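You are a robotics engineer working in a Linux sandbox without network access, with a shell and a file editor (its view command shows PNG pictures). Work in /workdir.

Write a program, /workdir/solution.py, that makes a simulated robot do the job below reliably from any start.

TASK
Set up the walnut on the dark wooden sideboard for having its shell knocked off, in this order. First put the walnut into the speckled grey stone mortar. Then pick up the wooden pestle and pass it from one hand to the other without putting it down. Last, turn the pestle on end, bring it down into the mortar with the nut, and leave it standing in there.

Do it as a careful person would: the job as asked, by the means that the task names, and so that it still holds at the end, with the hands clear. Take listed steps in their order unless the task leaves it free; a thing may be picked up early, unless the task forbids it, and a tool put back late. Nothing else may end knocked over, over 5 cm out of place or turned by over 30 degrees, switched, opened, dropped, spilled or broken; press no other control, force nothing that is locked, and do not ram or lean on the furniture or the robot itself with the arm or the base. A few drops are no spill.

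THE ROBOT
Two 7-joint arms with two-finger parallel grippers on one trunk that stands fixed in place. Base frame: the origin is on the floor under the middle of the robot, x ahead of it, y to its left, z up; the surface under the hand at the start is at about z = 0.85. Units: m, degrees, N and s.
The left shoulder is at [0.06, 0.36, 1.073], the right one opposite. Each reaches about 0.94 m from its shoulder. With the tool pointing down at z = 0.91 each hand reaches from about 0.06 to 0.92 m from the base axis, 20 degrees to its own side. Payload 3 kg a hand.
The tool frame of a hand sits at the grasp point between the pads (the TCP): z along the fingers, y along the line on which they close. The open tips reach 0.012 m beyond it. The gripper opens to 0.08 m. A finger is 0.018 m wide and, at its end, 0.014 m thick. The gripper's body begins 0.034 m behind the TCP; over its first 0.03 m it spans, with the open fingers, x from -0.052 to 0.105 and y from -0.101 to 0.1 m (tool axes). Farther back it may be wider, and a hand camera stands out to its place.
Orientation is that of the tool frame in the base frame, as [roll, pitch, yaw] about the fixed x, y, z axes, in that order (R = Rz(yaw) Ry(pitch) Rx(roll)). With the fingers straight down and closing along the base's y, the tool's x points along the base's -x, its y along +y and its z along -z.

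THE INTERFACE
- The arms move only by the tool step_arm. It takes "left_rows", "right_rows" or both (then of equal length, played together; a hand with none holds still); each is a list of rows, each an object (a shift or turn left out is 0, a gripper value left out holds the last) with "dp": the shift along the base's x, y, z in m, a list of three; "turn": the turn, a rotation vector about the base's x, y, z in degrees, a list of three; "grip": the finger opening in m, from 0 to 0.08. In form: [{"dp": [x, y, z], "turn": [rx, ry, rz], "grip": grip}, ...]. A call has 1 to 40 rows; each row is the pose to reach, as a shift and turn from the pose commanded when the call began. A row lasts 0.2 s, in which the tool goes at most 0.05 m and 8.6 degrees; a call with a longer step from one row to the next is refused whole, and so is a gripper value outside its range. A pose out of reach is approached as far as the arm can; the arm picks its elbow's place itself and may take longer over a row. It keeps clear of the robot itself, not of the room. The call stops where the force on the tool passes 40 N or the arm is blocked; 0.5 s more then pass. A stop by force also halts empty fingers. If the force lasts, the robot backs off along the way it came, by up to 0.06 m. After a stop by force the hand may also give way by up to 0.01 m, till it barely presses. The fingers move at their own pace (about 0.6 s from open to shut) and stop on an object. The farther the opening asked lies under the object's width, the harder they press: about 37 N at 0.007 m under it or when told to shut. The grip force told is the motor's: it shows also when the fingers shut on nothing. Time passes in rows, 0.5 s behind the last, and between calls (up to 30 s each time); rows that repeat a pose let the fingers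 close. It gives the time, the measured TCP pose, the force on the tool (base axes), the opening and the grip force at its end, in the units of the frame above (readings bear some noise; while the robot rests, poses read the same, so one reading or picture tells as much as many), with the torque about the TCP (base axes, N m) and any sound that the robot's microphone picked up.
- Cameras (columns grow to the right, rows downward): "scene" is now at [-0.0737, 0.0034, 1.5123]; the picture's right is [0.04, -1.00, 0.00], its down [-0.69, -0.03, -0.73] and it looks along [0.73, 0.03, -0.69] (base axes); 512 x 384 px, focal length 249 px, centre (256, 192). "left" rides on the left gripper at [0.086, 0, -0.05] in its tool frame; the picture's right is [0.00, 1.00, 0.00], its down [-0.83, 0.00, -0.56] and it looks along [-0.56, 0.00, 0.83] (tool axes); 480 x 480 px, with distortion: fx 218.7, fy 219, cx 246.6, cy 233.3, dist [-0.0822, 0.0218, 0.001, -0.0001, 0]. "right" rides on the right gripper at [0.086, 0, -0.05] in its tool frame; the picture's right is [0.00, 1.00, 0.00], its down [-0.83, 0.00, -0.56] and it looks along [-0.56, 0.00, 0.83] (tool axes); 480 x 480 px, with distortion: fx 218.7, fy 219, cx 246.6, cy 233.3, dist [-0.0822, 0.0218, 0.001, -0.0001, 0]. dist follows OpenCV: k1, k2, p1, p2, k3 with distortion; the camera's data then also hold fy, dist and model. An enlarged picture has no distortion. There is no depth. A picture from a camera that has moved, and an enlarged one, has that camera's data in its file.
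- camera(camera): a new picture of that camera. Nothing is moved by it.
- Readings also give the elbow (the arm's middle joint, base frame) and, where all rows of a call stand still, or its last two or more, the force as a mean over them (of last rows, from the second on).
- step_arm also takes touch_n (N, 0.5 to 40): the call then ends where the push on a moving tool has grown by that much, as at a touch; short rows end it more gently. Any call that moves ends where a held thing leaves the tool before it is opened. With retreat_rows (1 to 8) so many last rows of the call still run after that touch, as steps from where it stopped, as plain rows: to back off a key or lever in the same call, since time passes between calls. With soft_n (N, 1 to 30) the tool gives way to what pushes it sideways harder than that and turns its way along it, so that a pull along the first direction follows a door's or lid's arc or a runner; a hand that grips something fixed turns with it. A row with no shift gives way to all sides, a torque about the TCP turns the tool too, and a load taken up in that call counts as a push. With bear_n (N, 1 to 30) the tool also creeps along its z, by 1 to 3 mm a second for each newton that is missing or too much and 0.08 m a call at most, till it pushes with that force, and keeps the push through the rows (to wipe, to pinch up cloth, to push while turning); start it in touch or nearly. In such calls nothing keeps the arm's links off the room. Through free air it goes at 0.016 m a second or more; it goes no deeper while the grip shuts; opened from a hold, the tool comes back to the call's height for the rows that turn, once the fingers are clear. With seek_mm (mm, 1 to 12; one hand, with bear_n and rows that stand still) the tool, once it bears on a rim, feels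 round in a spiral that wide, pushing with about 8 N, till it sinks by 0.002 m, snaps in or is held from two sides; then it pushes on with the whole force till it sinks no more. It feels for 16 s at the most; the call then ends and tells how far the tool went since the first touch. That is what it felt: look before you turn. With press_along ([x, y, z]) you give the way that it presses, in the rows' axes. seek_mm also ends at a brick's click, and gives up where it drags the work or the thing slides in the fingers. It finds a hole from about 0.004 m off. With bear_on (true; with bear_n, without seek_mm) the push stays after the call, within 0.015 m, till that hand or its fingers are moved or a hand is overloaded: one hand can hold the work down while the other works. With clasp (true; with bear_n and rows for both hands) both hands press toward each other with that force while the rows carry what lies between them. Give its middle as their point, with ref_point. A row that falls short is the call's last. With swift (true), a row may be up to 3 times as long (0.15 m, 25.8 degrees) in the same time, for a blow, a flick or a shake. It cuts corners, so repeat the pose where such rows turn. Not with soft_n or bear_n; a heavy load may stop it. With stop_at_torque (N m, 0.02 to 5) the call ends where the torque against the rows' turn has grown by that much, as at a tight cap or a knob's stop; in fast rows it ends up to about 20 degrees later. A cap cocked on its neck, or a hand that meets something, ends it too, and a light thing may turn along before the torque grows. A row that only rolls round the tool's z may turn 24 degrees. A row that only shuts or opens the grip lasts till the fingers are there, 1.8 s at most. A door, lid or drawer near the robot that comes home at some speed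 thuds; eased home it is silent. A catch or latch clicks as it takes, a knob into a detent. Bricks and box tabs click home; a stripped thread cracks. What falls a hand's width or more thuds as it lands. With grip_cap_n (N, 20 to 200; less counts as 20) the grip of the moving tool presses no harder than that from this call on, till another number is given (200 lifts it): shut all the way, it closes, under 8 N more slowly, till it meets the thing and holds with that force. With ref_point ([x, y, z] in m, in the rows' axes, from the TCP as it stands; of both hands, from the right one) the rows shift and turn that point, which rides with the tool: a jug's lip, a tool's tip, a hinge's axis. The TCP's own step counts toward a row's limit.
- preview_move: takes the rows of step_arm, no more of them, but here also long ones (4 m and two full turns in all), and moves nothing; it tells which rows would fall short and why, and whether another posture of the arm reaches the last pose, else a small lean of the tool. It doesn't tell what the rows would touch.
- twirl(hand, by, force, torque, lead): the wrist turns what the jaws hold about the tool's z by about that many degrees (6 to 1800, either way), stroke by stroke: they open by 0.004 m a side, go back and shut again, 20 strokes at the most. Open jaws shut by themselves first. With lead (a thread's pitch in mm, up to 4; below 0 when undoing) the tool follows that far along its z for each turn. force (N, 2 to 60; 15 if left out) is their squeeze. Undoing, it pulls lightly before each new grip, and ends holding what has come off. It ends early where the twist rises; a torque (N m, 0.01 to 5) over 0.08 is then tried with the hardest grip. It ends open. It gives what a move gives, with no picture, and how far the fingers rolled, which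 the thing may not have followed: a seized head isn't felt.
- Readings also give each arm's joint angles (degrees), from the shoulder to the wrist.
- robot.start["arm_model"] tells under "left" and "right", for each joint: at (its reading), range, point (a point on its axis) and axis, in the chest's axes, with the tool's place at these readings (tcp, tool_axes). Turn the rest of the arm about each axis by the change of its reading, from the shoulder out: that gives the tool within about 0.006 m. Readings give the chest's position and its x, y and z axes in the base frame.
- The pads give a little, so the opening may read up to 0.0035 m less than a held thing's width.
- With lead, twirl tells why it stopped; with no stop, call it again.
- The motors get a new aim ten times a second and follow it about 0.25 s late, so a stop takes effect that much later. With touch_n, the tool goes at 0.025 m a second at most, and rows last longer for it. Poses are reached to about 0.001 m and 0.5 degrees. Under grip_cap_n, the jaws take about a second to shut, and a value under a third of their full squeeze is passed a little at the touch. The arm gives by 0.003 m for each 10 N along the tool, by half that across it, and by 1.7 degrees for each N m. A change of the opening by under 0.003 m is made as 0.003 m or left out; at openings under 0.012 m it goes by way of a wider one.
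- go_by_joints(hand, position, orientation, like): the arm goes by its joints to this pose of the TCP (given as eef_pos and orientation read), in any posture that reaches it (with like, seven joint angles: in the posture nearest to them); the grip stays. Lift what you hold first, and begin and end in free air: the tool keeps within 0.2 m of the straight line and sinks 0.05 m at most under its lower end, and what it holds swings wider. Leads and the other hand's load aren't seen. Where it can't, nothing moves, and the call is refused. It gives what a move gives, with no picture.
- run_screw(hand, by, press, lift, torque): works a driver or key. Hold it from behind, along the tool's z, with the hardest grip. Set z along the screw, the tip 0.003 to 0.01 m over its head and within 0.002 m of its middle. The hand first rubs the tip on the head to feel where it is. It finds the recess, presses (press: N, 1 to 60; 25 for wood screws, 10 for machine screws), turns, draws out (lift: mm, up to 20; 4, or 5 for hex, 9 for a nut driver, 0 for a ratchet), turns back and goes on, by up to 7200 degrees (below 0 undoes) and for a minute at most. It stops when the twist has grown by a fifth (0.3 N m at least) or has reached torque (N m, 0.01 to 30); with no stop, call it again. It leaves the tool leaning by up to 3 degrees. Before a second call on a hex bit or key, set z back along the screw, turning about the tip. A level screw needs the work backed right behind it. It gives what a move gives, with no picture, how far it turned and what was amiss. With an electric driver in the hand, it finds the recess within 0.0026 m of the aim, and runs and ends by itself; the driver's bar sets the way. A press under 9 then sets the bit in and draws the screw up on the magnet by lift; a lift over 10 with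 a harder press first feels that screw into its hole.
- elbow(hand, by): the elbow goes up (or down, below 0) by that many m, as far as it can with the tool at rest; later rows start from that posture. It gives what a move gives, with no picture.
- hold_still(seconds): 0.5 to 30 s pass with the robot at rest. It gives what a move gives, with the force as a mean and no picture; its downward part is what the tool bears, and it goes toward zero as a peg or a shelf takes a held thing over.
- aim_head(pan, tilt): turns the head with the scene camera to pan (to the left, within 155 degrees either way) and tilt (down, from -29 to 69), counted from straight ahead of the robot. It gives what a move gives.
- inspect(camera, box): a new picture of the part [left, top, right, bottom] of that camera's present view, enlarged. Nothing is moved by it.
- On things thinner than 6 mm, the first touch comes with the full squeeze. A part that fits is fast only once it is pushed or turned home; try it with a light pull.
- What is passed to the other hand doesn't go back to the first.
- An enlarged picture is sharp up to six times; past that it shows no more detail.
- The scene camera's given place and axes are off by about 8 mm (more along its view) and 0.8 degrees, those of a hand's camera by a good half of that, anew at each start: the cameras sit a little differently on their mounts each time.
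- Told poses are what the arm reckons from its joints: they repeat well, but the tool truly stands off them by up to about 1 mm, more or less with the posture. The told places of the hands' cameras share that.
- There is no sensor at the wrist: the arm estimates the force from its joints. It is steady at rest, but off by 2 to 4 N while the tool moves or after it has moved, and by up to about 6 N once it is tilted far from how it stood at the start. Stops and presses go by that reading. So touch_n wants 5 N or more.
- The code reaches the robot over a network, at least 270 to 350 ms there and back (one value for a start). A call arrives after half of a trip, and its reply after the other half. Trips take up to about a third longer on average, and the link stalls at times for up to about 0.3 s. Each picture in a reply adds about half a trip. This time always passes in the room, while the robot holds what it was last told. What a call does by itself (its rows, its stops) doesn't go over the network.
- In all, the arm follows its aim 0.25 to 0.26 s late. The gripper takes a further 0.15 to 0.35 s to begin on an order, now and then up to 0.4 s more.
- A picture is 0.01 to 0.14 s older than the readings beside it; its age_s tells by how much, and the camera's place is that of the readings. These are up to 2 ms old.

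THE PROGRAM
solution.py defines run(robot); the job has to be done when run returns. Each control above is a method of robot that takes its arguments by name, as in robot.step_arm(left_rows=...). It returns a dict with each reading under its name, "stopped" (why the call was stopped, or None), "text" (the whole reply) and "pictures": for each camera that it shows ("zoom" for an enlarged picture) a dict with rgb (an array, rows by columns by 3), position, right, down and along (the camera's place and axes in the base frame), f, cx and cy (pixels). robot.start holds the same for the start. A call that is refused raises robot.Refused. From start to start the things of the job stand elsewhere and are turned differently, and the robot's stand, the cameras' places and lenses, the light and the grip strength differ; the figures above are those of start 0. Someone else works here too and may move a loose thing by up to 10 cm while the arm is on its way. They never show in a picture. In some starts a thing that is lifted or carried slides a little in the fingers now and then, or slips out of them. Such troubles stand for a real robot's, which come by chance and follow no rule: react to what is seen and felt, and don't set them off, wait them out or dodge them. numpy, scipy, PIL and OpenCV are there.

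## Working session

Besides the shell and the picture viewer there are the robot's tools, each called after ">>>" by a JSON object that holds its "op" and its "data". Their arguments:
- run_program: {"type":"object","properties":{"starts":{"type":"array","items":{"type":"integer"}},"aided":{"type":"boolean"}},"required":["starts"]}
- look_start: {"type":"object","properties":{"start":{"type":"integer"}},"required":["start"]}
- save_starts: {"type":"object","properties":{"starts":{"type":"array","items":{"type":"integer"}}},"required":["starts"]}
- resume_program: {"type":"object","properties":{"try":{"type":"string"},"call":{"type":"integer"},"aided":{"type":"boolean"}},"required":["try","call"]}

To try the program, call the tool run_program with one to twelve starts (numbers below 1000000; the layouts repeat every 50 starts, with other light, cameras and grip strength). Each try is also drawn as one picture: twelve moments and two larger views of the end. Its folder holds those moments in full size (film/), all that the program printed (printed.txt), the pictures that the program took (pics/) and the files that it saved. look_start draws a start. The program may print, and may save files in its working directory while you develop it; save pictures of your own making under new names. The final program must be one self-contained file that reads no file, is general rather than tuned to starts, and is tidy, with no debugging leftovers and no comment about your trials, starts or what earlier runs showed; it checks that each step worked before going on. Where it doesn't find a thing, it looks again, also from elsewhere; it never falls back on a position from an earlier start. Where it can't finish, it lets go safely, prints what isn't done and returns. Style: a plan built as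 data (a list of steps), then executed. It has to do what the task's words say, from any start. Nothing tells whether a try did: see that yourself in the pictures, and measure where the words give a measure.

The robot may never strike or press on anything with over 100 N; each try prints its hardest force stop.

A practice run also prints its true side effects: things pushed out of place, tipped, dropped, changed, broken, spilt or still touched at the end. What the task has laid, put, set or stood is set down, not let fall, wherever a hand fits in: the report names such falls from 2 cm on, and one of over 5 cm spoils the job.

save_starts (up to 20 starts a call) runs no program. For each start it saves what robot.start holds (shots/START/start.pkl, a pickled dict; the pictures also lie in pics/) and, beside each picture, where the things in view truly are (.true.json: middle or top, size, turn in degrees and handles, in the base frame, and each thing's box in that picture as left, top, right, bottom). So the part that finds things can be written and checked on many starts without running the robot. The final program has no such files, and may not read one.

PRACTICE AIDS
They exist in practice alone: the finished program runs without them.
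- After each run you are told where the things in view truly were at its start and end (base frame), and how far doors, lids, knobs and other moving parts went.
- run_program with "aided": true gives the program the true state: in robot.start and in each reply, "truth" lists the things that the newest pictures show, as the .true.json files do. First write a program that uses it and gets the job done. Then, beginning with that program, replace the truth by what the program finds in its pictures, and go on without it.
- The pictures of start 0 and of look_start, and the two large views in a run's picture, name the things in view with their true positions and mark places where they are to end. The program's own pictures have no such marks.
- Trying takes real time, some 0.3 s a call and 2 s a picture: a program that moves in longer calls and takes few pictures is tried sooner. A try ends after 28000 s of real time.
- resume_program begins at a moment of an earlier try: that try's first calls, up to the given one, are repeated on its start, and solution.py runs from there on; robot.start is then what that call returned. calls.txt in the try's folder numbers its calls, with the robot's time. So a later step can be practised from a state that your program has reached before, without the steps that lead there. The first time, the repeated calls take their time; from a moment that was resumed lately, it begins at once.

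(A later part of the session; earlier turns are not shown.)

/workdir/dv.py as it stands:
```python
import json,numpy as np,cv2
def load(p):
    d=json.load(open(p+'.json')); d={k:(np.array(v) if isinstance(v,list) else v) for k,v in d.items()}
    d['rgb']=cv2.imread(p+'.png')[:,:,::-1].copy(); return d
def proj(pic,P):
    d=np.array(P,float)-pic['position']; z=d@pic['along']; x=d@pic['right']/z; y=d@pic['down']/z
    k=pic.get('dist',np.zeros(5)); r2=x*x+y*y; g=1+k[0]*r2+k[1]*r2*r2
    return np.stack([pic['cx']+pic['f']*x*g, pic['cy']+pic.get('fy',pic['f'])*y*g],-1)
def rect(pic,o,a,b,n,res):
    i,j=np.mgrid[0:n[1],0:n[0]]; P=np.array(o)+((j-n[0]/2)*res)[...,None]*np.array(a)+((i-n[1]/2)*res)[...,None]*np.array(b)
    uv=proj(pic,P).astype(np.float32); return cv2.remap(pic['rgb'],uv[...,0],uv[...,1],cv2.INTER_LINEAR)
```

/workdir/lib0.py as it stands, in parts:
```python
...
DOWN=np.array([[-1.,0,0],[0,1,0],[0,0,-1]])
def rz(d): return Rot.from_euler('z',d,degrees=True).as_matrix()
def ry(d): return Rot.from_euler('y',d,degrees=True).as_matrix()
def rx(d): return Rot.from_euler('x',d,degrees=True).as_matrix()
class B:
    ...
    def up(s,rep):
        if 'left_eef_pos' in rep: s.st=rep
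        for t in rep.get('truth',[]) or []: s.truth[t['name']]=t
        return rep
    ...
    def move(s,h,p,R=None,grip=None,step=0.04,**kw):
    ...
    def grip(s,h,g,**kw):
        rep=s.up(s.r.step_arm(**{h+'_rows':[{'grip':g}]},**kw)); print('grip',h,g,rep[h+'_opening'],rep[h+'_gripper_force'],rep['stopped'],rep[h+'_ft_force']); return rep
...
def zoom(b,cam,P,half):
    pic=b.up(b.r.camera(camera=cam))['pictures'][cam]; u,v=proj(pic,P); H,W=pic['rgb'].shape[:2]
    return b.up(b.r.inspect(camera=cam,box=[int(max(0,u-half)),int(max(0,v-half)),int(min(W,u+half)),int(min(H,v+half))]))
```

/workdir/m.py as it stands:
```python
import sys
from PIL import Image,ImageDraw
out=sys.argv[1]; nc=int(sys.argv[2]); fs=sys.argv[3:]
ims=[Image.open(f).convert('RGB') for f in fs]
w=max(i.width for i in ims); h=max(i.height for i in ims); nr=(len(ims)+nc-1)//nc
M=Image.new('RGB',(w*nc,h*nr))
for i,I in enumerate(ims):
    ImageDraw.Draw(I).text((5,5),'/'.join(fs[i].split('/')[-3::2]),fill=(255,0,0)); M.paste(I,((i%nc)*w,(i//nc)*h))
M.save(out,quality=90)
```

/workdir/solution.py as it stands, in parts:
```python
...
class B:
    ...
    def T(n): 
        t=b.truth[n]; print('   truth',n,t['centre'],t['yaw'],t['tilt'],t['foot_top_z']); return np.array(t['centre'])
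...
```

>>> {"op": "run_program", "data": {"starts": [0], "aided": true}}

```text
start 0: the program ran to its end; ended at 74 s after 47 calls; force stops 1, the hardest at 52 N; side effects: walnut was let fall 3 cm into its place; picture: runs/004_start0/film.png
truly, at the start (base frame, m): walnut middle [0.741, -0.219, 0.865], turned 8.0 degrees; mortar middle [0.718, -0.035, 0.895], turned -5.0 degrees; boxwood pestle middle [0.463, 0.218, 0.866], turned 52.0 degrees; felt polishing block middle [0.458, -0.127, 0.872], turned -86.0 degrees; tone arm middle [0.557, 0.464, 0.969], turned to 0.0 degrees (shut 0.0, open 48.0); beeswax tin middle [0.461, -0.006, 0.865], turned -86.0 degrees; record player plug middle [0.849, 0.379, 0.97], turned -86.0 degrees; record player knob middle [0.372, 0.46, 0.896], turned to 0.0 degrees (shut 0.0, open 90.0)
truly, at the end (base frame, m): walnut middle [0.718, -0.019, 0.889], turned 12.0 degrees; mortar middle [0.721, -0.031, 0.895], turned 0.0 degrees; boxwood pestle middle [0.525, 0.199, 0.866], turned -109.0 degrees; tone arm middle [0.557, 0.464, 0.969], turned to 0.0 degrees (shut 0.0, open 48.0); record player knob middle [0.372, 0.46, 0.896], turned to 0.0 degrees (shut 0.0, open 90.0); felt polishing block middle [0.458, -0.127, 0.872], turned -86.0 degrees
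truly, parts that move: tone arm turns from 0 (shut) to 48 (open) degrees: 0 at the start, 0 to 0 on the way, 0 at the end; record player knob turns from 0 (shut) to 90 (open) degrees: 0 at the start, 0 to 0 on the way, 0 at the end; right sideboard drawer slides from 0 (shut) to 316 (open) mm: 0 at the start, 0 to 0 on the way, 0 at the end; middle sideboard drawer slides from 0 (shut) to 316 (open) mm: 0 at the start, 0 to 0 on the way, 0 at the end; record platter turns from 0 (shut) to 360 (open) degrees: -0 at the start, -0 to -0 on the way, -0 at the end
houlder); short by 0.009 m and 0.0 degrees)
right joints allow a turn about the tool's z of: [220.0, -120.0]
chest position: [-0.0001, 0.0001, 1.073]
chest axes: [[1.0, 0.0, 0.0], [0.0, 1.0, 0.0], [0.0, 0.0, 1.0]]
head pan, tilt: [2.2, 43.3]
stops so far: 1, the hardest at 52 N
grip right 0.0 0.0 28.7 None [2.6, 4.0, 1.9]
   truth boxwood pestle [0.48, 0.023, 1.058] 90.0 3 [1.035, 1.08]
grip left 0.06 0.0602 0.0 None [-1.0, 0.4, 2.3]
   truth boxwood pestle [0.525, 0.199, 0.867] -109.0 3 [0.844, 0.889]
move left [0.48  0.055 1.12 ] err [-0.0002  0.0003  0.0004] 0.1 None F [-0.3, -0.1, -0.9] open 0.0602 q [27.2, -7.2, 8.4, 119.5, 1.0, 67.2, -54.8] t 49.0 []
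   truth boxwood pestle [0.525, 0.199, 0.866] -109.0 2 [0.845, 0.887]
move left [0.45 0.3  1.2 ] err [ 0.     -0.0002  0.0003] 0.1 None F [0.5, -0.4, 1.1] open 0.0602 q [19.4, -30.6, -8.4, 129.5, -4.2, 80.3, -77.3] t 51.2 []
   truth boxwood pestle [0.525, 0.199, 0.866] -109.0 2 [0.845, 0.887]
move right [ 0.6  -0.06  1.1 ] err [0.0005 0.0003 0.0004] 0.26 None F [-0.6, 1.9, -0.5] open 0.0 q [120.6, 29.8, -89.8, 128.2, 66.3, 14.7, -37.0] t 55.9 []
   truth boxwood pestle [0.525, 0.199, 0.866] -109.0 2 [0.845, 0.887]
   truth walnut [0.718, -0.019, 0.889] 12.0 0 [0.874, 0.905]
nut off [ 0.    -0.016]
move right [ 0.794 -0.316  1.09 ] err [ 0.     -0.0001 -0.0006] 0.14 None F [1.3, 2.0, 1.0] open 0.0 q [55.6, 32.3, -60.9, 102.7, 78.8, 34.5, -69.2] t 59.0 []
   truth boxwood pestle [0.525, 0.199, 0.866] -109.0 2 [0.845, 0.887]
move right [ 0.794 -0.316  1.03 ] err [-0.0002  0.0003  0.0002] 0.18 None F [0.2, 2.8, 0.8] open 0.0 q [52.6, 36.6, -56.7, 103.6, 88.1, 32.9, -76.6] t 61.0 []
   truth boxwood pestle [0.525, 0.199, 0.866] -109.0 2 [0.845, 0.887]
move right [ 0.794 -0.316  0.98 ] err [-0.0002  0.0002  0.0002] 0.25 None F [1.2, 2.3, 1.7] open 0.0 q [49.0, 40.1, -51.8, 103.3, 95.7, 31.4, -83.2] t 65.2 []
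   truth boxwood pestle [0.525, 0.199, 0.866] -109.0 2 [0.845, 0.887]
   truth walnut [0.718, -0.019, 0.889] 12.0 0 [0.874, 0.905]
grip right 0.05 0.0496 0.0 None [1.0, 2.1, 1.6]
   truth boxwood pestle [0.525, 0.199, 0.866] -109.0 2 [0.845, 0.887]
move right [ 0.74  -0.335  1.037] err [-0.0001  0.0003 -0.0003] 0.32 None F [1.2, 1.3, 0.0] open 0.0496 q [58.6, 26.1, -59.9, 115.0, 87.6, 28.5, -83.1] t 68.5 []
   truth boxwood pestle [0.525, 0.199, 0.866] -109.0 2 [0.845, 0.887]
   truth boxwood pestle [0.525, 0.199, 0.866] -109.0 2 [0.845, 0.887]
   truth walnut [0.718, -0.019, 0.889] 12.0 0 [0.874, 0.905]
```

```bash
cd /workdir; head -70 runs/004_start0/printed.txt | cut -c1-330; ls runs/004_start0/pics/*.png; p=runs/004_start0/pics; python3 m.py v/a.jpg 3 $(ls $p/*.png | sed -n '4p;6,9p;11,12p;14p')
```

```text
   truth mortar [0.718, -0.035, 0.895] -5.0 0 [0.85, 0.94]
   truth boxwood pestle [0.463, 0.218, 0.866] 52.0 2 [0.845, 0.887]
   truth walnut [0.741, -0.219, 0.865] 8.0 0 [0.85, 0.881]
move right [ 0.721 -0.219  0.985] err [-0.0005  0.0002  0.0001] 0.14 None F [-0.8, 1.0, 0.2] open 0.0602 q [10.7, 23.0, 1.9, 102.1, -3.3, 47.2, 14.5] t 2.1 []
move right [ 0.741 -0.219  0.871] err [ 0.0004  0.     -0.0007] 0.1 None F [0.1, 1.1, -1.6] open 0.0602 q [10.7, 36.1, 1.3, 99.5, -4.0, 36.7, 14.8] t 3.7 []
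grip right 0.0 0.0333 37.4 None [-0.3, 1.4, -1.5]
   truth walnut [0.741, -0.219, 0.866] 9.0 0 [0.85, 0.881]
move right [ 0.721 -0.219  0.995] err [-0.0005 -0.0001  0.0003] 0.2 None F [-2.2, 1.0, -1.0] open 0.0333 q [9.7, 25.9, 2.8, 93.8, -1.5, 60.1, 12.9] t 7.2 []
   truth walnut [0.72, -0.219, 0.99] 9.0 8 [0.972, 1.009]
move right [ 0.718 -0.017  0.995] err [ 0.0002  0.0003 -0.0001] 0.37 None F [-1.2, 0.6, 1.3] open 0.0333 q [23.4, 40.0, 6.0, 71.2, -4.1, 68.8, 29.2] t 9.7 []
move right [ 0.718 -0.017  0.915] err [ 0.0016 -0.0014  0.0171] 0.55 stopped in row 2 (right hand): the force on the tool passed its limit at 52 N (the readings are from after the stop); the commanded pose is now the measured one F [-2.4, -4.1, 4.0] open 0.0333 q [23.1, 43.5, 5.9, 74.6, -3.9, 62.0, 29.2] t 11.2 []
   truth walnut [0.719, -0.019, 0.927] 9.0 8 [0.909, 0.945]
move right [ 0.718 -0.017  0.895] err [ 0.0024 -0.0018  0.0352] 0.59 stopped in row 5 (right hand): the force on the tool changed by as much as was asked; the commanded pose now lies on the row's line, as far along as the tool got F [-1.6, -3.5, 3.0] open 0.0333 q [23.2, 43.5, 5.7, 74.9, -4.0, 61.5, 29.5] t 12.9 []
   truth walnut [0.72, -0.019, 0.925] 8.0 8 [0.907, 0.944]
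   truth mortar [0.719, -0.034, 0.895] -4.0 0 [0.85, 0.94]
grip right 0.046 0.0454 0.1 None [-1.7, -4.5, 3.3]
   truth walnut [0.718, -0.019, 0.891] 10.0 3 [0.874, 0.907]
   truth walnut [0.718, -0.019, 0.891] 10.0 3 [0.874, 0.907]
move right [ 0.718 -0.017  1.02 ] err [-0.0008  0.002  -0.0014] 0.49 None F [-0.7, 0.2, -0.8] open 0.0464 q [23.9, 39.7, 5.8, 68.1, -4.1, 72.8, 29.5] t 18.8 []
   truth walnut [0.718, -0.019, 0.889] 12.0 0 [0.874, 0.905]
move right [ 0.45 -0.2   1.12] err [-0.0004  0.0005  0.0001] 0.24 None F [-1.7, 1.3, 1.7] open 0.0464 q [18.1, -24.3, 3.8, 136.4, 1.7, 67.7, 21.0] t 22.4 []
move left [0.472 0.23  1.016] err [ 0.0001 -0.0007 -0.0003] 0.36 None F [1.0, -0.1, 0.9] open 0.0602 q [23.5, -15.7, -5.8, 144.4, -2.2, 51.5, -108.9] t 26.8 []
move left [0.472 0.23  0.868] err [-0.001   0.0005  0.0005] 0.32 None F [-1.3, 1.5, 2.6] open 0.0602 q [23.7, 3.2, -6.1, 150.8, 1.3, 25.7, -111.5] t 28.9 []
grip left 0.0 0.0282 36.3 None [-1.5, 1.4, 2.2]
   truth boxwood pestle [0.462, 0.218, 0.866] 53.0 2 [0.845, 0.888]
move left [0.472 0.23  1.016] err [ 0.0004 -0.0001  0.0007] 0.22 None F [-0.4, 1.5, -2.2] open 0.0272 q [22.9, -15.7, -5.2, 144.3, -2.1, 51.5, -108.8] t 32.1 []
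   truth boxwood pestle [0.465, 0.22, 1.014] 52.0 3 [0.992, 1.037]
move left [0.48  0.035 1.06 ] err [-0.0003 -0.0005 -0.0002] 0.42 None F [-1.4, 2.2, 0.1] open 0.0269 q [28.3, -2.3, 9.5, 123.0, 0.0, 59.0, -52.3] t 34.2 []
   truth boxwood pestle [0.48, 0.023, 1.058] 90.0 3 [1.035, 1.08]
move right [ 0.388 -0.121  1.056] err [ 0.0001 -0.0005  0.    ] 0.3 None F [1.8, 2.1, 0.4] open 0.0506 q [42.1, -35.7, -12.8, 173.7, 162.2, 48.1, -85.5] t 38.8 []
move right [ 0.438 -0.071  1.056] err [-0.0124 -0.0142  0.0002] 0.65 None F [2.3, 2.9, 2.2] open 0.0506 q [74.4, -31.3, -46.5, 164.4, 163.6, 48.4, -101.7] t 40.5 []
move right [ 0.478 -0.031  1.056] err [-0.0411 -0.0438 -0.0007] 0.65 None F [3.0, 3.5, 2.0] open 0.0506 q [79.3, -29.0, -50.4, 161.8, 164.1, 49.1, -101.8] t 43.2 []
t: 43.2
left_eef_pos: [0.4798, 0.035, 1.0596]
left_orientation: [179.6, 0.1, 90.0]
left_ft_force: [-1.0, 0.5, 1.5]
left_torque: [-0.06, -0.07, -0.04]
left_opening: 0.0269
left_gripper_force: 36.6
left_joint angles: [28.2, -2.4, 9.5, 123.2, 0.2, 58.8, -52.4]
left_elbow: [0.114, 0.316, 1.392]
right_eef_pos: [0.4368, -0.0749, 1.0553]
right_orientation: [89.5, 0.1, 135.4]
right_ft_force: [3.0, 3.5, 2.0]
right_torque: [-0.31, 0.04, 0.27]
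right_opening: 0.0506
right_gripper_force: 0.1
right_joint angles: [79.3, -29.0, -50.4, 161.8, 164.1, 49.1, -101.8]
right_elbow: [0.103, -0.4769, 1.375]
right hand out of reach, approached as far as the arm can: row 2 (row 2: joint 5 at its end (1 is at the shoulder); short by 0.009 m and 0.0 degrees)
right joints allow a turn about the tool's z of: [220.0, -120.0]
chest position: [-0.0001, 0.0001, 1.073]
chest axes: [[1.0, 0.0, 0.0], [0.0, 1.0, 0.0], [0.0, 0.0, 1.0]]
head pan, tilt: [2.2, 43.3]
stops so far: 1, the hardest at 52 N
grip right 0.0 0.0 28.7 None [2.6, 4.0, 1.9]
   truth boxwood pestle [0.48, 0.023, 1.058] 90.0 3 [1.035, 1.08]
grip left 0.06 0.0602 0.0 None [-1.0, 0.4, 2.3]
   truth boxwood pestle [0.525, 0.199, 0.867] -109.0 3 [0.844, 0.889]
move left [0.48  0.055 1.12 ] err [-0.0002  0.0003  0.0004] 0.1 None F [-0.3, -0.1, -0.9] open 0.0602 q [27.2, -7.2, 8.4, 119.5, 1.0, 67.2, -54.8] t 49.0 []
   truth boxwood pestle [0.525, 0.199, 0.866] -109.0 2 [0.845, 0.887]
move left [0.45 0.3  1.2 ] err [ 0.     -0.0002  0.0003] 0.1 None F [0.5, -0.4, 1.1] open 0.0602 q [19.4, -30.6, -8.4, 129.5, -4.2, 80.3, -77.3] t 51.2 []
   truth boxwood pestle [0.525, 0.199, 0.866] -109.0 2 [0.845, 0.887]
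move right [ 0.6  -0.06  1.1 ] err [0.0005 0.0003 0.0004] 0.26 None F [-0.6, 1.9, -0.5] open 0.0 q [120.6, 29.8, -89.8, 128.2, 66.3, 14.7, -37.0] t 55.9 []
   truth boxwood pestle [0.525, 0.199, 0.866] -109.0 2 [0.845, 0.887]
   truth walnut [0.718, -0.019, 0.889] 12.0 0 [0.874, 0.905]
nut off [ 0.    -0.016]
move right [ 0.794 -0.316  1.09 ] err [ 0.     -0.0001 -0.0006] 0.14 None F [1.3, 2.0, 1.0] open 0.0 q [55.6, 32.3, -60.9, 102.7, 78.8, 34.5, -69.2] t 59.0 []
   truth boxwood pestle [0.525, 0.199, 0.866] -109.0 2 [0.845, 0.887]
move right [ 0.794 -0.316  1.03 ] err [-0.0002  0.0003  0.0002] 0.18 None F [0.2, 2.8, 0.8] open 0.0 q [52.6, 36.6, -56.7, 103.6, 88.1, 32.9, -76.6] t 61.0 []
runs/004_start0/pics/000_left.png
runs/004_start0/pics/000_right.png
runs/004_start0/pics/000_scene.png
runs/004_start0/pics/006_right.png
runs/004_start0/pics/015_right.png
runs/004_start0/pics/016_zoom.png
runs/004_start0/pics/020_left.png
runs/004_start0/pics/027_left.png
runs/004_start0/pics/031_right.png
runs/004_start0/pics/032_scene.png
runs/004_start0/pics/033_zoom.png
runs/004_start0/pics/035_right.png
runs/004_start0/pics/036_scene.png
runs/004_start0/pics/037_zoom.png
runs/004_start0/pics/043_right.png
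runs/004_start0/pics/045_right.png
runs/004_start0/pics/048_right.png
runs/004_start0/pics/052_right.png
runs/004_start0/pics/057_scene.png
runs/004_start0/pics/058_zoom.png
```

View /workdir/v/a.jpg

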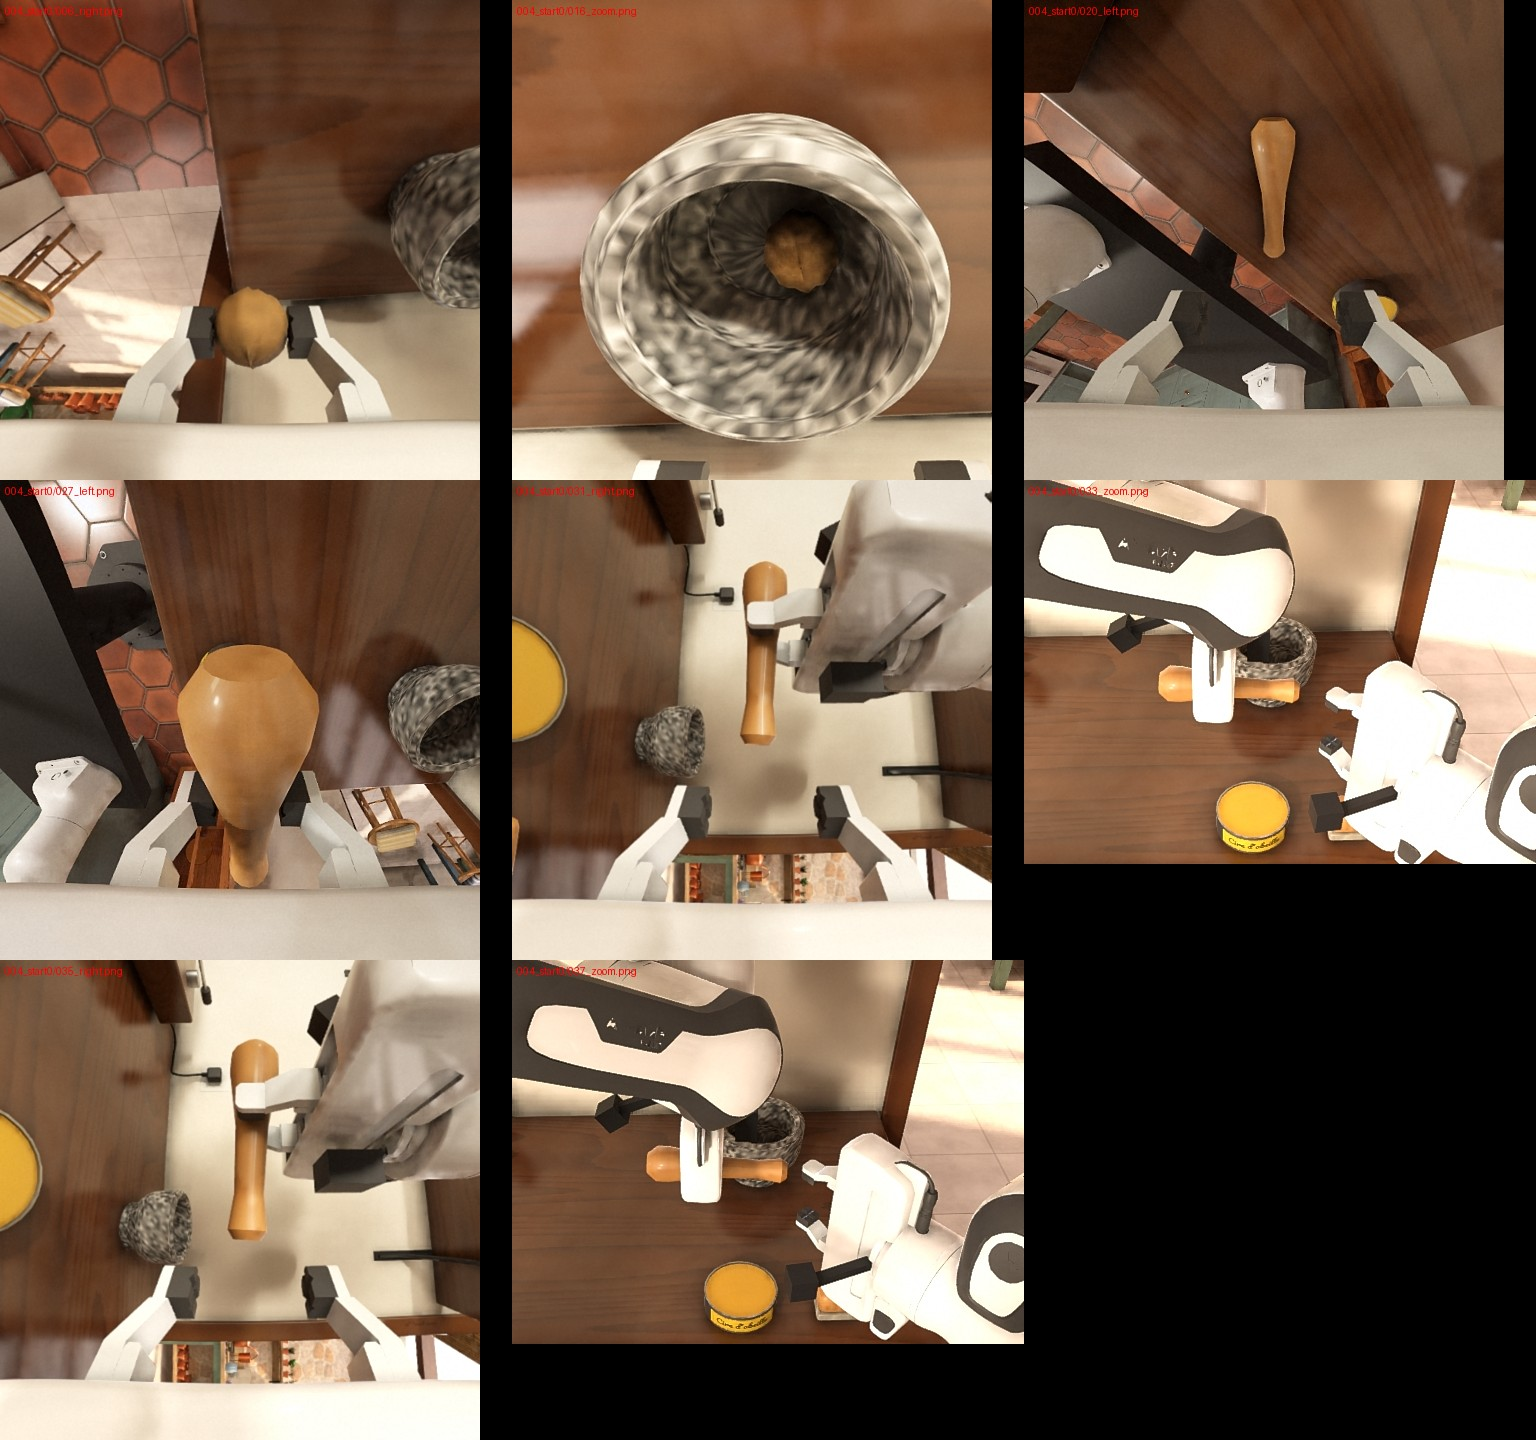

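```bash
cd /workdir
cat > kin.py <<'E'
import numpy as np,pickle
from scipy.spatial.transform import Rotation as Rot
from lib0 import rz,ry,rx,DOWN
def frame(z,x):
    z=np.array(z,float); z/=np.linalg.norm(z); x=np.array(x,float); x-=z*(x@z); x/=np.linalg.norm(x)
    return np.stack([x,np.cross(z,x),z],1)
def skew(a): return np.array([[0,-a[2],a[1]],[a[2],0,-a[0]],[-a[1],a[0],0]])
class Arm:
    def __init__(s,m,chest):
        s.q0=np.radians(m['at']); s.lim=np.radians(m['range']); s.pt=np.array(m['point'])+chest
        s.ax=np.array(m['axis']); s.ax/=np.linalg.norm(s.ax,axis=1)[:,None]; s.K=np.array([skew(a) for a in s.ax]); s.K2=s.K@s.K
        s.tcp=np.array(m['tcp'])+chest; s.R0=np.array(m['tool_axes']).T
    def fk(s,q):
        d=q-s.q0; Rs=np.eye(3)+np.sin(d)[:,None,None]*s.K+(1-np.cos(d))[:,None,None]*s.K2
        R=np.eye(3); t=np.zeros(3); P=np.empty((7,3)); A=np.empty((7,3))
        for i in range(7):
            P[i]=R@s.pt[i]+t; A[i]=R@s.ax[i]; R=R@Rs[i]; t=P[i]-R@s.pt[i]
        return R@s.tcp+t,R@s.R0,P,A
    def follow(s,q,p1,R1,rv=None):
        p0,R0,_,_=s.fk(q); rv=Rot.from_matrix(R1@R0.T).as_rotvec() if rv is None else rv
        n=int(max(1,np.linalg.norm(p1-p0)/0.03,np.linalg.norm(rv)/0.1)); out=[]
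        for i in range(1,n+1):
            p=p0+(p1-p0)*i/n; R=Rot.from_rotvec(rv*i/n).as_matrix()@R0
            for k in range(4):
                pc,Rc,P,A=s.fk(q); E=R@Rc.T
                e=np.r_[p-pc,0.15*np.array([E[2,1]-E[1,2],E[0,2]-E[2,0],E[1,0]-E[0,1]])]
                J=np.vstack([np.cross(A,pc-P).T,0.3*A.T])
                q=q+J.T@np.linalg.solve(J@J.T+1e-4*np.eye(6),e)
            out.append(np.r_[np.degrees(q),np.linalg.norm(e)*1000])
        return q,np.array(out)
def arms(s):
    st=pickle.load(open(f'shots/{s}/start.pkl','rb'))
    return {h:Arm(st['arm_model'][h],np.array(st['chest position'])) for h in('left','right')}
np.set_printoptions(precision=1,suppress=True,linewidth=200)
E
python3 - <<'E'
from kin import *
A=arms(0); a=A['right']; q=a.q0
RB=frame([1,1,0],[0,1,0])
for p,R,real in [([.721,-.219,.985],ry(-8)@DOWN,[10.7, 23.0, 1.9, 102.1, -3.3, 47.2, 14.5]),([.718,-.017,.995],DOWN,[23.4, 40.0, 6.0, 71.2, -4.1, 68.8, 29.2]),([.45,-.2,1.12],DOWN,[18.1, -24.3, 3.8, 136.4, 1.7, 67.7, 21.0]),([.388,-.121,1.056],RB,[42.1, -35.7, -12.8, 173.7, 162.2, 48.1, -85.5])]:
    q,o=a.follow(q,np.array(p),R); print(o[-1],real)
q=np.radians([15.8, -4.2, 7.3, 116.3, 0.6, 67.8, 22.8]); q,o=a.follow(q,np.array([.45,-.2,1.2]),rx(80)@rz(90)@DOWN); print(o[-1],[52.2, -41.5, -47.4, 146.7, 58.6, 61.9, -110.3])
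q=np.radians([120.6, 29.8, -89.8, 128.2, 66.3, 14.7, -37.0]); q,o=a.follow(q,np.array([.794,-.316,1.09]),rz(20)@rx(-90)@RB); print(o[-1],[55.6, 32.3, -60.9, 102.7, 78.8, 34.5, -69.2])
l=A['left']; q=l.q0; d=rz(52)[:,0]
for p,R,real in [([.472,.23,1.016],frame([0,0,-1],d),[23.5, -15.7, -5.8, 144.4, -2.2, 51.5, -108.9]),([.48,.035,1.06],frame([0,0,-1],[0,1,0]),[28.3, -2.3, 9.5, 123.0, 0.0, 59.0, -52.3])]:
    q,o=l.follow(q,np.array(p),R); print(o[-1],real)
print('handover')
for yaw in (90,70,45):
    d=rz(yaw)[:,0]; R=frame(d+[0,0,-1],-d)
    q,o=a.follow(a.q0,np.array([.5,-.03,1.05]),R); print(yaw,o[-1])
    for M in ([.545,.07],[.63,-.13],[.72,0],[.81,.13],[.817,.02]):
      for dpsi in (0,-15):
        psi=np.degrees(np.arctan2(M[1]+.36,M[0]-.06))+dpsi; r=rz(psi)[:,0]; R2=frame(r+[0,0,-1],[0,0,1])
        q2,o=a.follow(q,np.array([.55,-.1,1.11]),R2); q2,o2=a.follow(q2,np.array(M+[1.1]),R2); print('    ',M,dpsi,o[-1],o2[-1],o[:,5].min().round())
E
python3 - <<'E'
import json,numpy as np
np.set_printoptions(precision=3,suppress=True,linewidth=200)
out={}
for s in range(30):
    th={}
    for c in ['scene','left','right']:
        for t in json.load(open(f'/workdir/shots/{s}/pics/000_{c}.true.json'))['things']: th.setdefault(t['name'],t)
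    if 'tone arm' not in th: print(s,'no arm'); continue
    o=np.array(th['tone arm']['pivot'][:2]); k=np.array(th['tone arm']['handles'][0][:2]); a=np.arctan2(*(o-k)[::-1])+np.radians(1.5)
    R=np.array([[np.cos(a),-np.sin(a)],[np.sin(a),np.cos(a)]])
    out.setdefault('o',[]).append(np.r_[o,np.degrees(a),np.degrees(a)-th['felt polishing block']['yaw']-90])
    for n,t in th.items(): out.setdefault(n,[]).append((np.array(t['centre'][:2])-o)@R)
for n,v in out.items(): print(n,np.min(v,0),np.max(v,0),np.mean(v,0))
E
```

```text
[ 10.8  23.    1.7 102.2  -3.3  47.1  14.4   0. ] [10.7, 23.0, 1.9, 102.1, -3.3, 47.2, 14.5]
[23.6 40.   5.8 71.1 -4.  69.1 29.4  0. ] [23.4, 40.0, 6.0, 71.2, -4.1, 68.8, 29.2]
[ 18.  -24.1   3.8 136.1   1.7  67.9  20.8   0. ] [18.1, -24.3, 3.8, 136.4, 1.7, 67.7, 21.0]
[123.2 -94.1 -94.8 177.   -4.  -75.2  -4.    0. ] [42.1, -35.7, -12.8, 173.7, 162.2, 48.1, -85.5]
[  51.8  -41.   -47.   146.6   59.    62.4 -110.4    0. ] [52.2, -41.5, -47.4, 146.7, 58.6, 61.9, -110.3]
[ 55.9  32.6 -61.5 102.6  78.9  34.9 -69.    0. ] [55.6, 32.3, -60.9, 102.7, 78.8, 34.5, -69.2]
[  23.6  -15.9   -6.1  144.6   -2.1   51.2 -108.9    0. ] [23.5, -15.7, -5.8, 144.4, -2.2, 51.5, -108.9]
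[ 28.9  -2.1   8.7 122.8   0.4  59.3 -52.5   0. ] [28.3, -2.3, 9.5, 123.0, 0.0, 59.0, -52.3]
handover
90 [  36.6   -4.2   -7.1  133.9   61.8   43.7 -105.1    0. ]
     [0.545, 0.07] 0 [  52.5  -13.9  -21.   143.7   32.9    5.9 -223.     0. ] [  48.8    3.4   -7.   129.2    2.4    2.4 -181.9    0. ] 6.0
     [0.545, 0.07] -15 [  30.7  -12.6   -4.7  146.   -13.4    1.7 -167.7    0. ] [  13.5    4.    25.3  124.   -51.9   12.5 -121.3    0. ] 2.0
     [0.63, -0.13] 0 [  23.3  -12.6    1.   144.8  -27.8    3.1 -150.5    0. ] [  36.2   -1.9  -14.7  135.8   -3.1    1.  -177.6    0.1] 3.0
     [0.63, -0.13] -15 [  20.   -12.7    5.4  140.2  -53.1   15.  -113.9    0. ] [  17.3   -1.7    1.1  130.7  -50.9   10.4 -121.4    0. ] 15.0
     [0.72, 0] 0 [  34.8  -12.7   -7.9  146.2   -6.4    1.4 -175.9    0. ] [  38.    19.9   -9.2  106.1   10.9    9.3 -188.1    0. ] 1.0
     [0.72, 0] -15 [  18.8  -12.7    5.1  142.   -46.1    8.9 -126.2    0. ] [  19.2   20.2    9.   102.3  -43.3   17.8 -130.3    0. ] 9.0
     [0.81, 0.13] 0 [  43.7  -13.2  -14.6  146.1    8.8    1.8 -193.8    0. ] [  43.7   51.7  -18.4   55.2   22.    30.3 -189.8    0. ] 2.0
     [0.81, 0.13] -15 [  20.   -12.6    3.7  143.5  -37.7    5.3 -138.     0. ] [  27.1   52.4   13.4   51.7  -34.8   36.1 -146.1    0. ] 5.0
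     [0.817, 0.02] 0 [  30.9  -12.6   -4.9  146.   -13.     1.6 -168.1    0. ] [  30.8   37.2   -5.2   78.4    6.6   19.6 -184.     0. ] 2.0
     [0.817, 0.02] -15 [  19.   -12.7    5.3  141.4  -48.7   10.6 -122.1    0. ] [  19.1   38.3   10.7   74.9  -36.9   27.1 -139.7    0. ] 11.0
70 [ 45.1  -7.2  -8.6 139.1  70.2  23.6 -94.3   0. ]
     [0.545, 0.07] 0 [  58.1  -14.7  -27.2  144.4   26.4    5.1 -218.1    0. ] [  56.4    3.5  -14.3  129.2    5.     2.4 -184.     0. ] 5.0
     [0.545, 0.07] -15 [  34.   -12.6   -8.7  145.7  -18.1    1.9 -164.1    0. ] [  21.1    3.8   17.6  124.2  -50.7   12.1 -122.1    0. ] 2.0
     [0.63, -0.13] 0 [  26.8  -12.5   -2.9  144.5  -31.5    3.5 -147.7    0. ] [  40.7   -1.9  -19.2  135.8   -4.1    1.  -176.8    0.1] 4.0
     [0.63, -0.13] -15 [  22.9  -12.7    2.6  140.   -54.2   15.5 -113.1    0. ] [  20.5   -1.7   -2.   130.7  -51.1   10.4 -121.3    0. ] 16.0
     [0.72, 0] 0 [  38.1  -12.8  -12.   146.1  -11.6    1.6 -171.8    0. ] [  42.9   20.4  -14.2  105.8   16.6    9.7 -192.3    0. ] 2.0
     [0.72, 0] -15 [  22.3  -12.6    1.6  141.8  -48.     9.4 -124.8    0. ] [  22.6   20.     5.3  102.6  -40.8   17.1 -131.8    0. ] 9.0
     [0.81, 0.13] 0 [  47.3  -13.4  -19.2  146.2    2.8    1.7 -189.     0. ] [  46.7   52.8  -24.2   54.8   28.7   31.4 -192.4    0. ] 2.0
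     [0.81, 0.13] -15 [  23.5  -12.5   -0.1  143.2  -40.5    5.8 -135.9    0. ] [  29.    52.     9.7   52.   -30.9   35.3 -147.5    0. ] 6.0
     [0.817, 0.02] 0 [  34.2  -12.7   -8.9  145.7  -17.8    1.9 -164.4    0. ] [  34.2   37.5   -9.4   78.2   12.    19.9 -187.3    0. ] 2.0
     [0.817, 0.02] -15 [  22.2  -12.6    2.   141.2  -50.4   11.1 -120.9    0. ] [  21.2   38.     7.7   75.2  -34.    26.4 -141.     0. ] 11.0
45 [ 72.6  -6.1 -26.2 141.6  70.   -3.2 -70.8   0.5]
     [0.545, 0.07] 0 [  76.3  -19.3  -50.4  145.3  -11.     4.  -189.3    0. ] [  99.2    6.7  -55.   127.8   28.2    3.9 -202.3    0. ] -3.0
     [0.545, 0.07] -15 [  47.1  -13.1  -23.7  144.3  -33.8    3.3 -151.8    0. ] [  45.3    3.5   -6.8  124.6  -47.4   11.1 -124.4    0. ] -3.0
     [0.63, -0.13] 0 [  39.6  -12.6  -16.6  143.2  -42.5    5.2 -139.2    0. ] [  55.7   -2.2  -34.7  135.7   -7.9    1.1 -173.7    0.1] -2.0
     [0.63, -0.13] -15 [  32.3  -12.6   -6.4  139.6  -57.6   17.1 -110.9    0. ] [  30.3   -1.7  -11.9  130.6  -51.7   10.7 -120.8    0. ] -2.0
     [0.72, 0] 0 [  51.2  -13.6  -27.6  144.8  -29.9    2.8 -157.6    0. ] [  59.4   23.3  -31.5  104.1   36.1   12.6 -206.     0. ] -3.0
     [0.72, 0] -15 [  33.4  -12.6   -9.4  141.   -53.4   11.2 -121.     0. ] [  32.9   19.9   -5.9  103.4  -32.9   15.1 -136.9    0. ] -2.0
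     [0.81, 0.13] 0 [  61.2  -15.   -36.7  145.4  -22.     2.5 -169.8    0. ] [  55.3   58.2  -43.6   52.8   50.5   36.5 -199.6    0. ] -3.0
     [0.81, 0.13] -15 [  35.8  -12.5  -12.6  142.1  -48.4    7.6 -130.     0. ] [  34.8   51.4   -1.4   52.8  -18.9   33.5 -151.9    0. ] -2.0
     [0.817, 0.02] 0 [  47.2  -13.2  -23.9  144.4  -33.6    3.3 -152.1    0. ] [  45.1   39.8  -23.9   77.    29.8   22.3 -197.4    0. ] -3.0
     [0.817, 0.02] -15 [  32.8  -12.6   -8.3  140.6  -55.    12.8 -117.7    0. ] [  27.7   37.6   -1.1   75.9  -25.1   24.6 -145.6    0. ] -2.0
o [ 0.605  0.298 -6.63  -0.362] [0.731 0.534 6.718 0.802] [ 0.668  0.425 -0.216  0.251]
walnut [-0.147 -0.697] [ 0.132 -0.359] [ 0.008 -0.572]
mortar [-0.084 -0.556] [ 0.118 -0.195] [ 0.05  -0.363]
boxwood pestle [-0.247 -0.434] [ 0.128 -0.167] [-0.131 -0.27 ]
felt polishing block [-0.292 -0.674] [-0.085 -0.525] [-0.198 -0.619]
tone arm [-0.105  0.002] [-0.104  0.003] [-0.105  0.003]
beeswax tin [-0.281 -0.554] [-0.074 -0.405] [-0.184 -0.499]
record player plug [ 0.18  -0.102] [ 0.182 -0.1  ] [ 0.181 -0.101]
record player knob [-0.29  0.01] [-0.289  0.012] [-0.29   0.011]
record player cord [ 0.142 -0.034] [ 0.143 -0.032] [ 0.142 -0.033]
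record platter [-0.11   0.205] [-0.108  0.206] [-0.109  0.205]
record player [-0.11  0.16] [-0.108  0.161] [-0.109  0.161]
coffee bowl [ 0.075 -0.581] [ 0.079 -0.24 ] [ 0.078 -0.467]
middle sideboard drawer [-0.121 -0.15 ] [-0.12 -0.15] [-0.12 -0.15]
right sideboard drawer [-0.121 -0.509] [-0.121 -0.509] [-0.121 -0.509]
```

```bash
cd /workdir
cat >> dv.py <<'E'
def truth(s):
    th={}
    for c in ['scene','left','right']:
        for t in json.load(open(f'/workdir/shots/{s}/pics/000_{c}.true.json'))['things']: th.setdefault(t['name'],t)
    return th
def board(th):
    o=np.array(th['tone arm']['pivot'][:2]); k=np.array(th['tone arm']['handles'][0][:2]); a=np.arctan2(*(o-k)[::-1])+np.radians(1.25)
    return np.r_[o,0],np.array([np.cos(a),np.sin(a),0]),np.array([-np.sin(a),np.cos(a),0])
import pickle
def start(s): return pickle.load(open(f'/workdir/shots/{s}/start.pkl','rb'))
E
python3 - <<'E'
from dv import *
acc=[]
for s in range(30):
    o,ex,ey=board(truth(s)); st=start(s)
    for c in('left','right'):
        im=rect(st['pictures'][c],o+[0,0,.85]-0.05*ex-0.3*ey,-ey,-ex,(1000,700),0.001).astype(np.float32); im[im.sum(2)==0]=np.nan; acc.append(im)
m=np.nan_to_num(np.nanmedian(acc,0)).astype(np.uint8)
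g=m.astype(float)
print([ (round(0.3-i*.001,3),int(g[i,600:800].mean())) for i in range(96,136,3)])
print([ (round(0.3-i*.001,3),g[i,500:700].mean(0).astype(int).tolist()) for i in range(610,660,4)])
print([ (round(0.2-j*.001,3),g[150:200,j].mean(0).astype(int).tolist()) for j in range(900,950,4)])
cv2.imwrite('v/a.jpg',m[:,:,::-1])
from scipy.spatial.transform import Rotation as Rot
L=[]
for s in range(30):
    st=start(s)
    for c in('left','right'):
        p=st['pictures'][c]; R=Rot.from_euler('xyz',st[c+'_orientation'],degrees=True).as_matrix()
        L.append(np.r_[(p['position']-st[c+'_eef_pos'])@R,p['along']@R,p['right']@R,p['f'],p['cx'],p['cy'],p['dist']])
L=np.array(L); np.set_printoptions(precision=3,suppress=True,linewidth=200); print(L.min(0));print(L.max(0))
L=np.array([np.r_[start(s)['pictures']['scene']['position'],start(s)['pictures']['scene']['f'],'dist' in start(s)['pictures']['scene']] for s in range(30)]); print(L.min(0),L.max(0))
E
cat lib0.py > solution.py; cat >> solution.py <<'E'
import pickle
def frame(z,x):
    z=np.array(z,float); z/=np.linalg.norm(z); x=np.array(x,float); x-=z*(x@z); x/=np.linalg.norm(x)
    return np.stack([x,np.cross(z,x),z],1)
def run(robot):
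    b=B(robot); out=[]
    b.move('right',[0.5,-0.12,1.15],DOWN)
    for g in (0.08,0.03,0.0):
        b.grip('right',g); out.append(b.up(robot.inspect(camera='right',box=[100,180,400,480] if g>0.05 else [160,250,340,430])))
    b.grip('right',0.08)
    b.move('right',[0.5,-0.16,1.25],frame([0,1,-0.6],[0,0,-1]))
    b.move('left',[0.5,0.12,1.12],DOWN,grip=0.04)
    out.append(zoom(b,'right',[0.5,0.12,1.22],110))
    b.move('left',[0.5,0.06,1.12],rz(-90)@DOWN)
    out.append(zoom(b,'right',[0.5,0.06,1.22],130))
    b.move('left',[0.5,0.06,1.2],rz(-90)@DOWN)
    out.append(zoom(b,'right',[0.5,0.06,1.22],90))
    b.move('left',[0.5,0.12,1.17],DOWN)
    out.append(zoom(b,'right',[0.48,0.12,1.22],70))
    pickle.dump(out,open('hand.pkl','wb'))
E
```

```text
[(0.204, 100), (0.201, 96), (0.198, 92), (0.195, 88), (0.192, 84), (0.189, 79), (0.186, 73), (0.183, 68), (0.18, 60), (0.177, 49), (0.174, 42), (0.171, 39), (0.168, 39), (0.165, 40)]
[(-0.31, [107, 63, 44]), (-0.314, [117, 68, 49]), (-0.318, [115, 65, 47]), (-0.322, [116, 66, 48]), (-0.326, [115, 65, 47]), (-0.33, [112, 63, 46]), (-0.334, [113, 64, 46]), (-0.338, [114, 65, 47]), (-0.342, [116, 66, 48]), (-0.346, [118, 67, 49]), (-0.35, [117, 66, 47]), (-0.354, [117, 65, 47]), (-0.358, [118, 65, 48])]
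[(-0.7, [90, 59, 42]), (-0.704, [90, 60, 44]), (-0.708, [91, 60, 47]), (-0.712, [92, 63, 50]), (-0.716, [90, 60, 50]), (-0.72, [86, 60, 49]), (-0.724, [73, 47, 34]), (-0.728, [71, 46, 36]), (-0.732, [76, 51, 38]), (-0.736, [90, 63, 51]), (-0.74, [102, 74, 62]), (-0.744, [111, 84, 71]), (-0.748, [124, 103, 95])]
[  0.084  -0.     -0.051  -0.564  -0.003   0.826  -0.002   1.     -0.002 218.7   246.6   233.3    -0.082   0.022   0.001  -0.      0.   ]
[  0.087   0.002  -0.048  -0.56    0.002   0.829   0.002   1.      0.002 218.7   246.6   233.3    -0.082   0.022   0.001  -0.      0.   ]
[ -0.084  -0.026   1.497 193.1     0.   ] [ -0.064   0.033   1.538 262.2     0.   ]<stdin>:7: RuntimeWarning: All-NaN slice encountered
```

View /workdir/v/a.jpg

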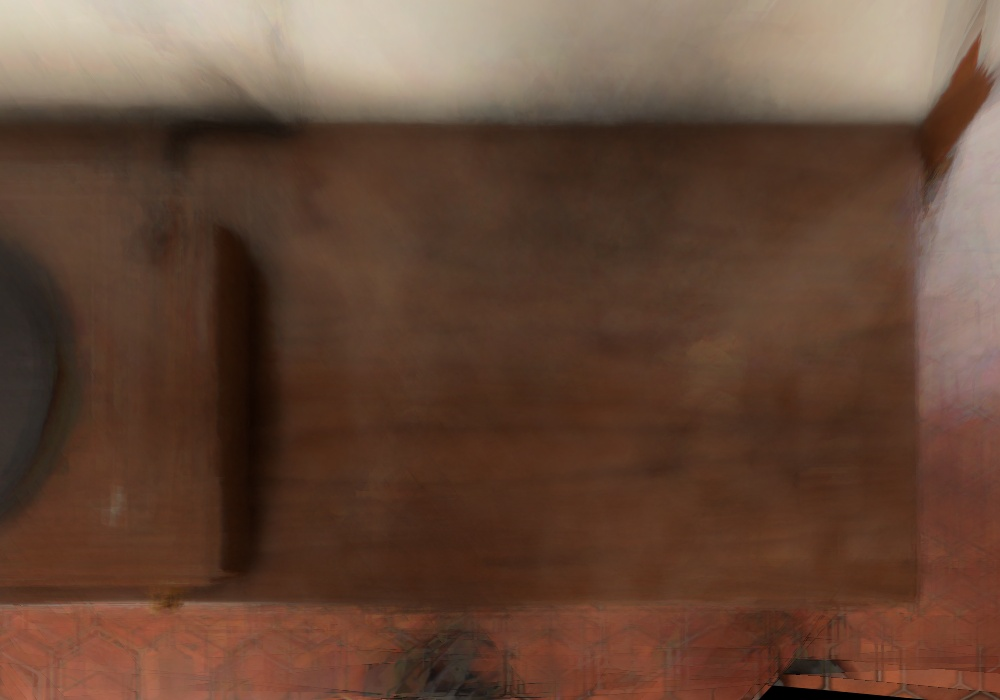

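>>> {"op": "run_program", "data": {"starts": [13], "aided": true}}

```text
start 13: the program ran to its end; ended at 27 s after 21 calls; force stops 0; side effects: none; picture: runs/005_start13/film.png
truly, at the start (base frame, m): walnut middle [0.627, -0.147, 0.865], turned -168.0 degrees; mortar middle [0.713, 0.043, 0.895], turned -76.0 degrees; boxwood pestle middle [0.477, 0.159, 0.866], turned -60.0 degrees; mortar top [0.713, 0.043, 0.874], turned -76.0 degrees; record player plug middle [0.821, 0.347, 0.97], turned -87.0 degrees; tone arm middle [0.531, 0.434, 0.969], turned to 0.0 degrees (shut 0.0, open 48.0); felt polishing block middle [0.512, -0.2, 0.872], turned -87.0 degrees; beeswax tin middle [0.516, -0.079, 0.865], turned -87.0 degrees; record player cord middle [0.779, 0.412, 0.87]
truly, at the end (base frame, m): walnut middle [0.627, -0.147, 0.865], turned -168.0 degrees; mortar middle [0.713, 0.043, 0.895], turned -76.0 degrees; boxwood pestle middle [0.477, 0.159, 0.866], turned -60.0 degrees; mortar top [0.713, 0.043, 0.874], turned -76.0 degrees; beeswax tin middle [0.516, -0.079, 0.865], turned -87.0 degrees; tone arm middle [0.531, 0.434, 0.969], turned to 0.0 degrees (shut 0.0, open 48.0); felt polishing block middle [0.512, -0.2, 0.872], turned -87.0 degrees; record player plug middle [0.821, 0.347, 0.97], turned -87.0 degrees; record player knob middle [0.346, 0.433, 0.896], turned to 0.0 degrees (shut 0.0, open 90.0)
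truly, parts that move: tone arm turns from 0 (shut) to 48 (open) degrees: 0 at the start, 0 to 0 on the way, 0 at the end; right sideboard drawer slides from 0 (shut) to 316 (open) mm: 0 at the start, 0 to 0 on the way, 0 at the end; record player knob turns from 0 (shut) to 90 (open) degrees: 0 at the start, 0 to 0 on the way, 0 at the end; middle sideboard drawer slides from 0 (shut) to 316 (open) mm: 0 at the start, 0 to 0 on the way, 0 at the end
move right [ 0.5  -0.12  1.15] err [-0.0008  0.     -0.0001] 0.1 None F [0.5, -0.1, 0.0] open 0.0801 q [16.5, -11.0, 11.3, 119.0, 2.2, 71.7, 26.9] t 1.6 []
grip right 0.08 0.0801 0.0 None [0.2, -0.9, -0.3]
grip right 0.03 0.0304 0.1 None [0.1, -0.8, -0.3]
grip right 0.0 0.0 22.1 None [0.1, -0.7, -0.2]
grip right 0.08 0.0801 0.0 None [0.1, -0.7, -0.3]
move right [ 0.5  -0.16  1.25] err [0.0005 0.0003 0.0006] 0.42 None F [-1.9, -1.1, -0.4] open 0.0801 q [43.1, -25.6, -30.7, 128.4, 49.6, 66.5, -95.0] t 12.6 []
move left [0.5  0.12 1.12] err [-0.0001  0.0001 -0.0003] 0.14 None F [1.6, 0.3, 0.9] open 0.04 q [15.0, -10.2, 12.8, 122.5, 2.3, 67.4, 26.8] t 14.7 []
move left [0.5  0.06 1.12] err [-0.0004  0.0003  0.0004] 0.17 None F [-1.4, -0.6, -1.0] open 0.04 q [22.1, -4.7, 11.8, 116.5, 1.2, 68.0, -56.7] t 19.1 []
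move left [0.5  0.06 1.2 ] err [ 0.0007 -0.0002  0.0008] 0.24 None F [-1.1, 0.2, -0.7] open 0.04 q [22.0, -5.5, 11.8, 105.6, 0.9, 79.8, -56.3] t 21.3 []
move left [0.5  0.12 1.17] err [-0.0007  0.0004 -0.0004] 0.14 None F [0.2, 0.5, -0.8] open 0.04 q [14.2, -11.3, 13.2, 116.3, 2.7, 74.8, 26.5] t 25.5 []
```

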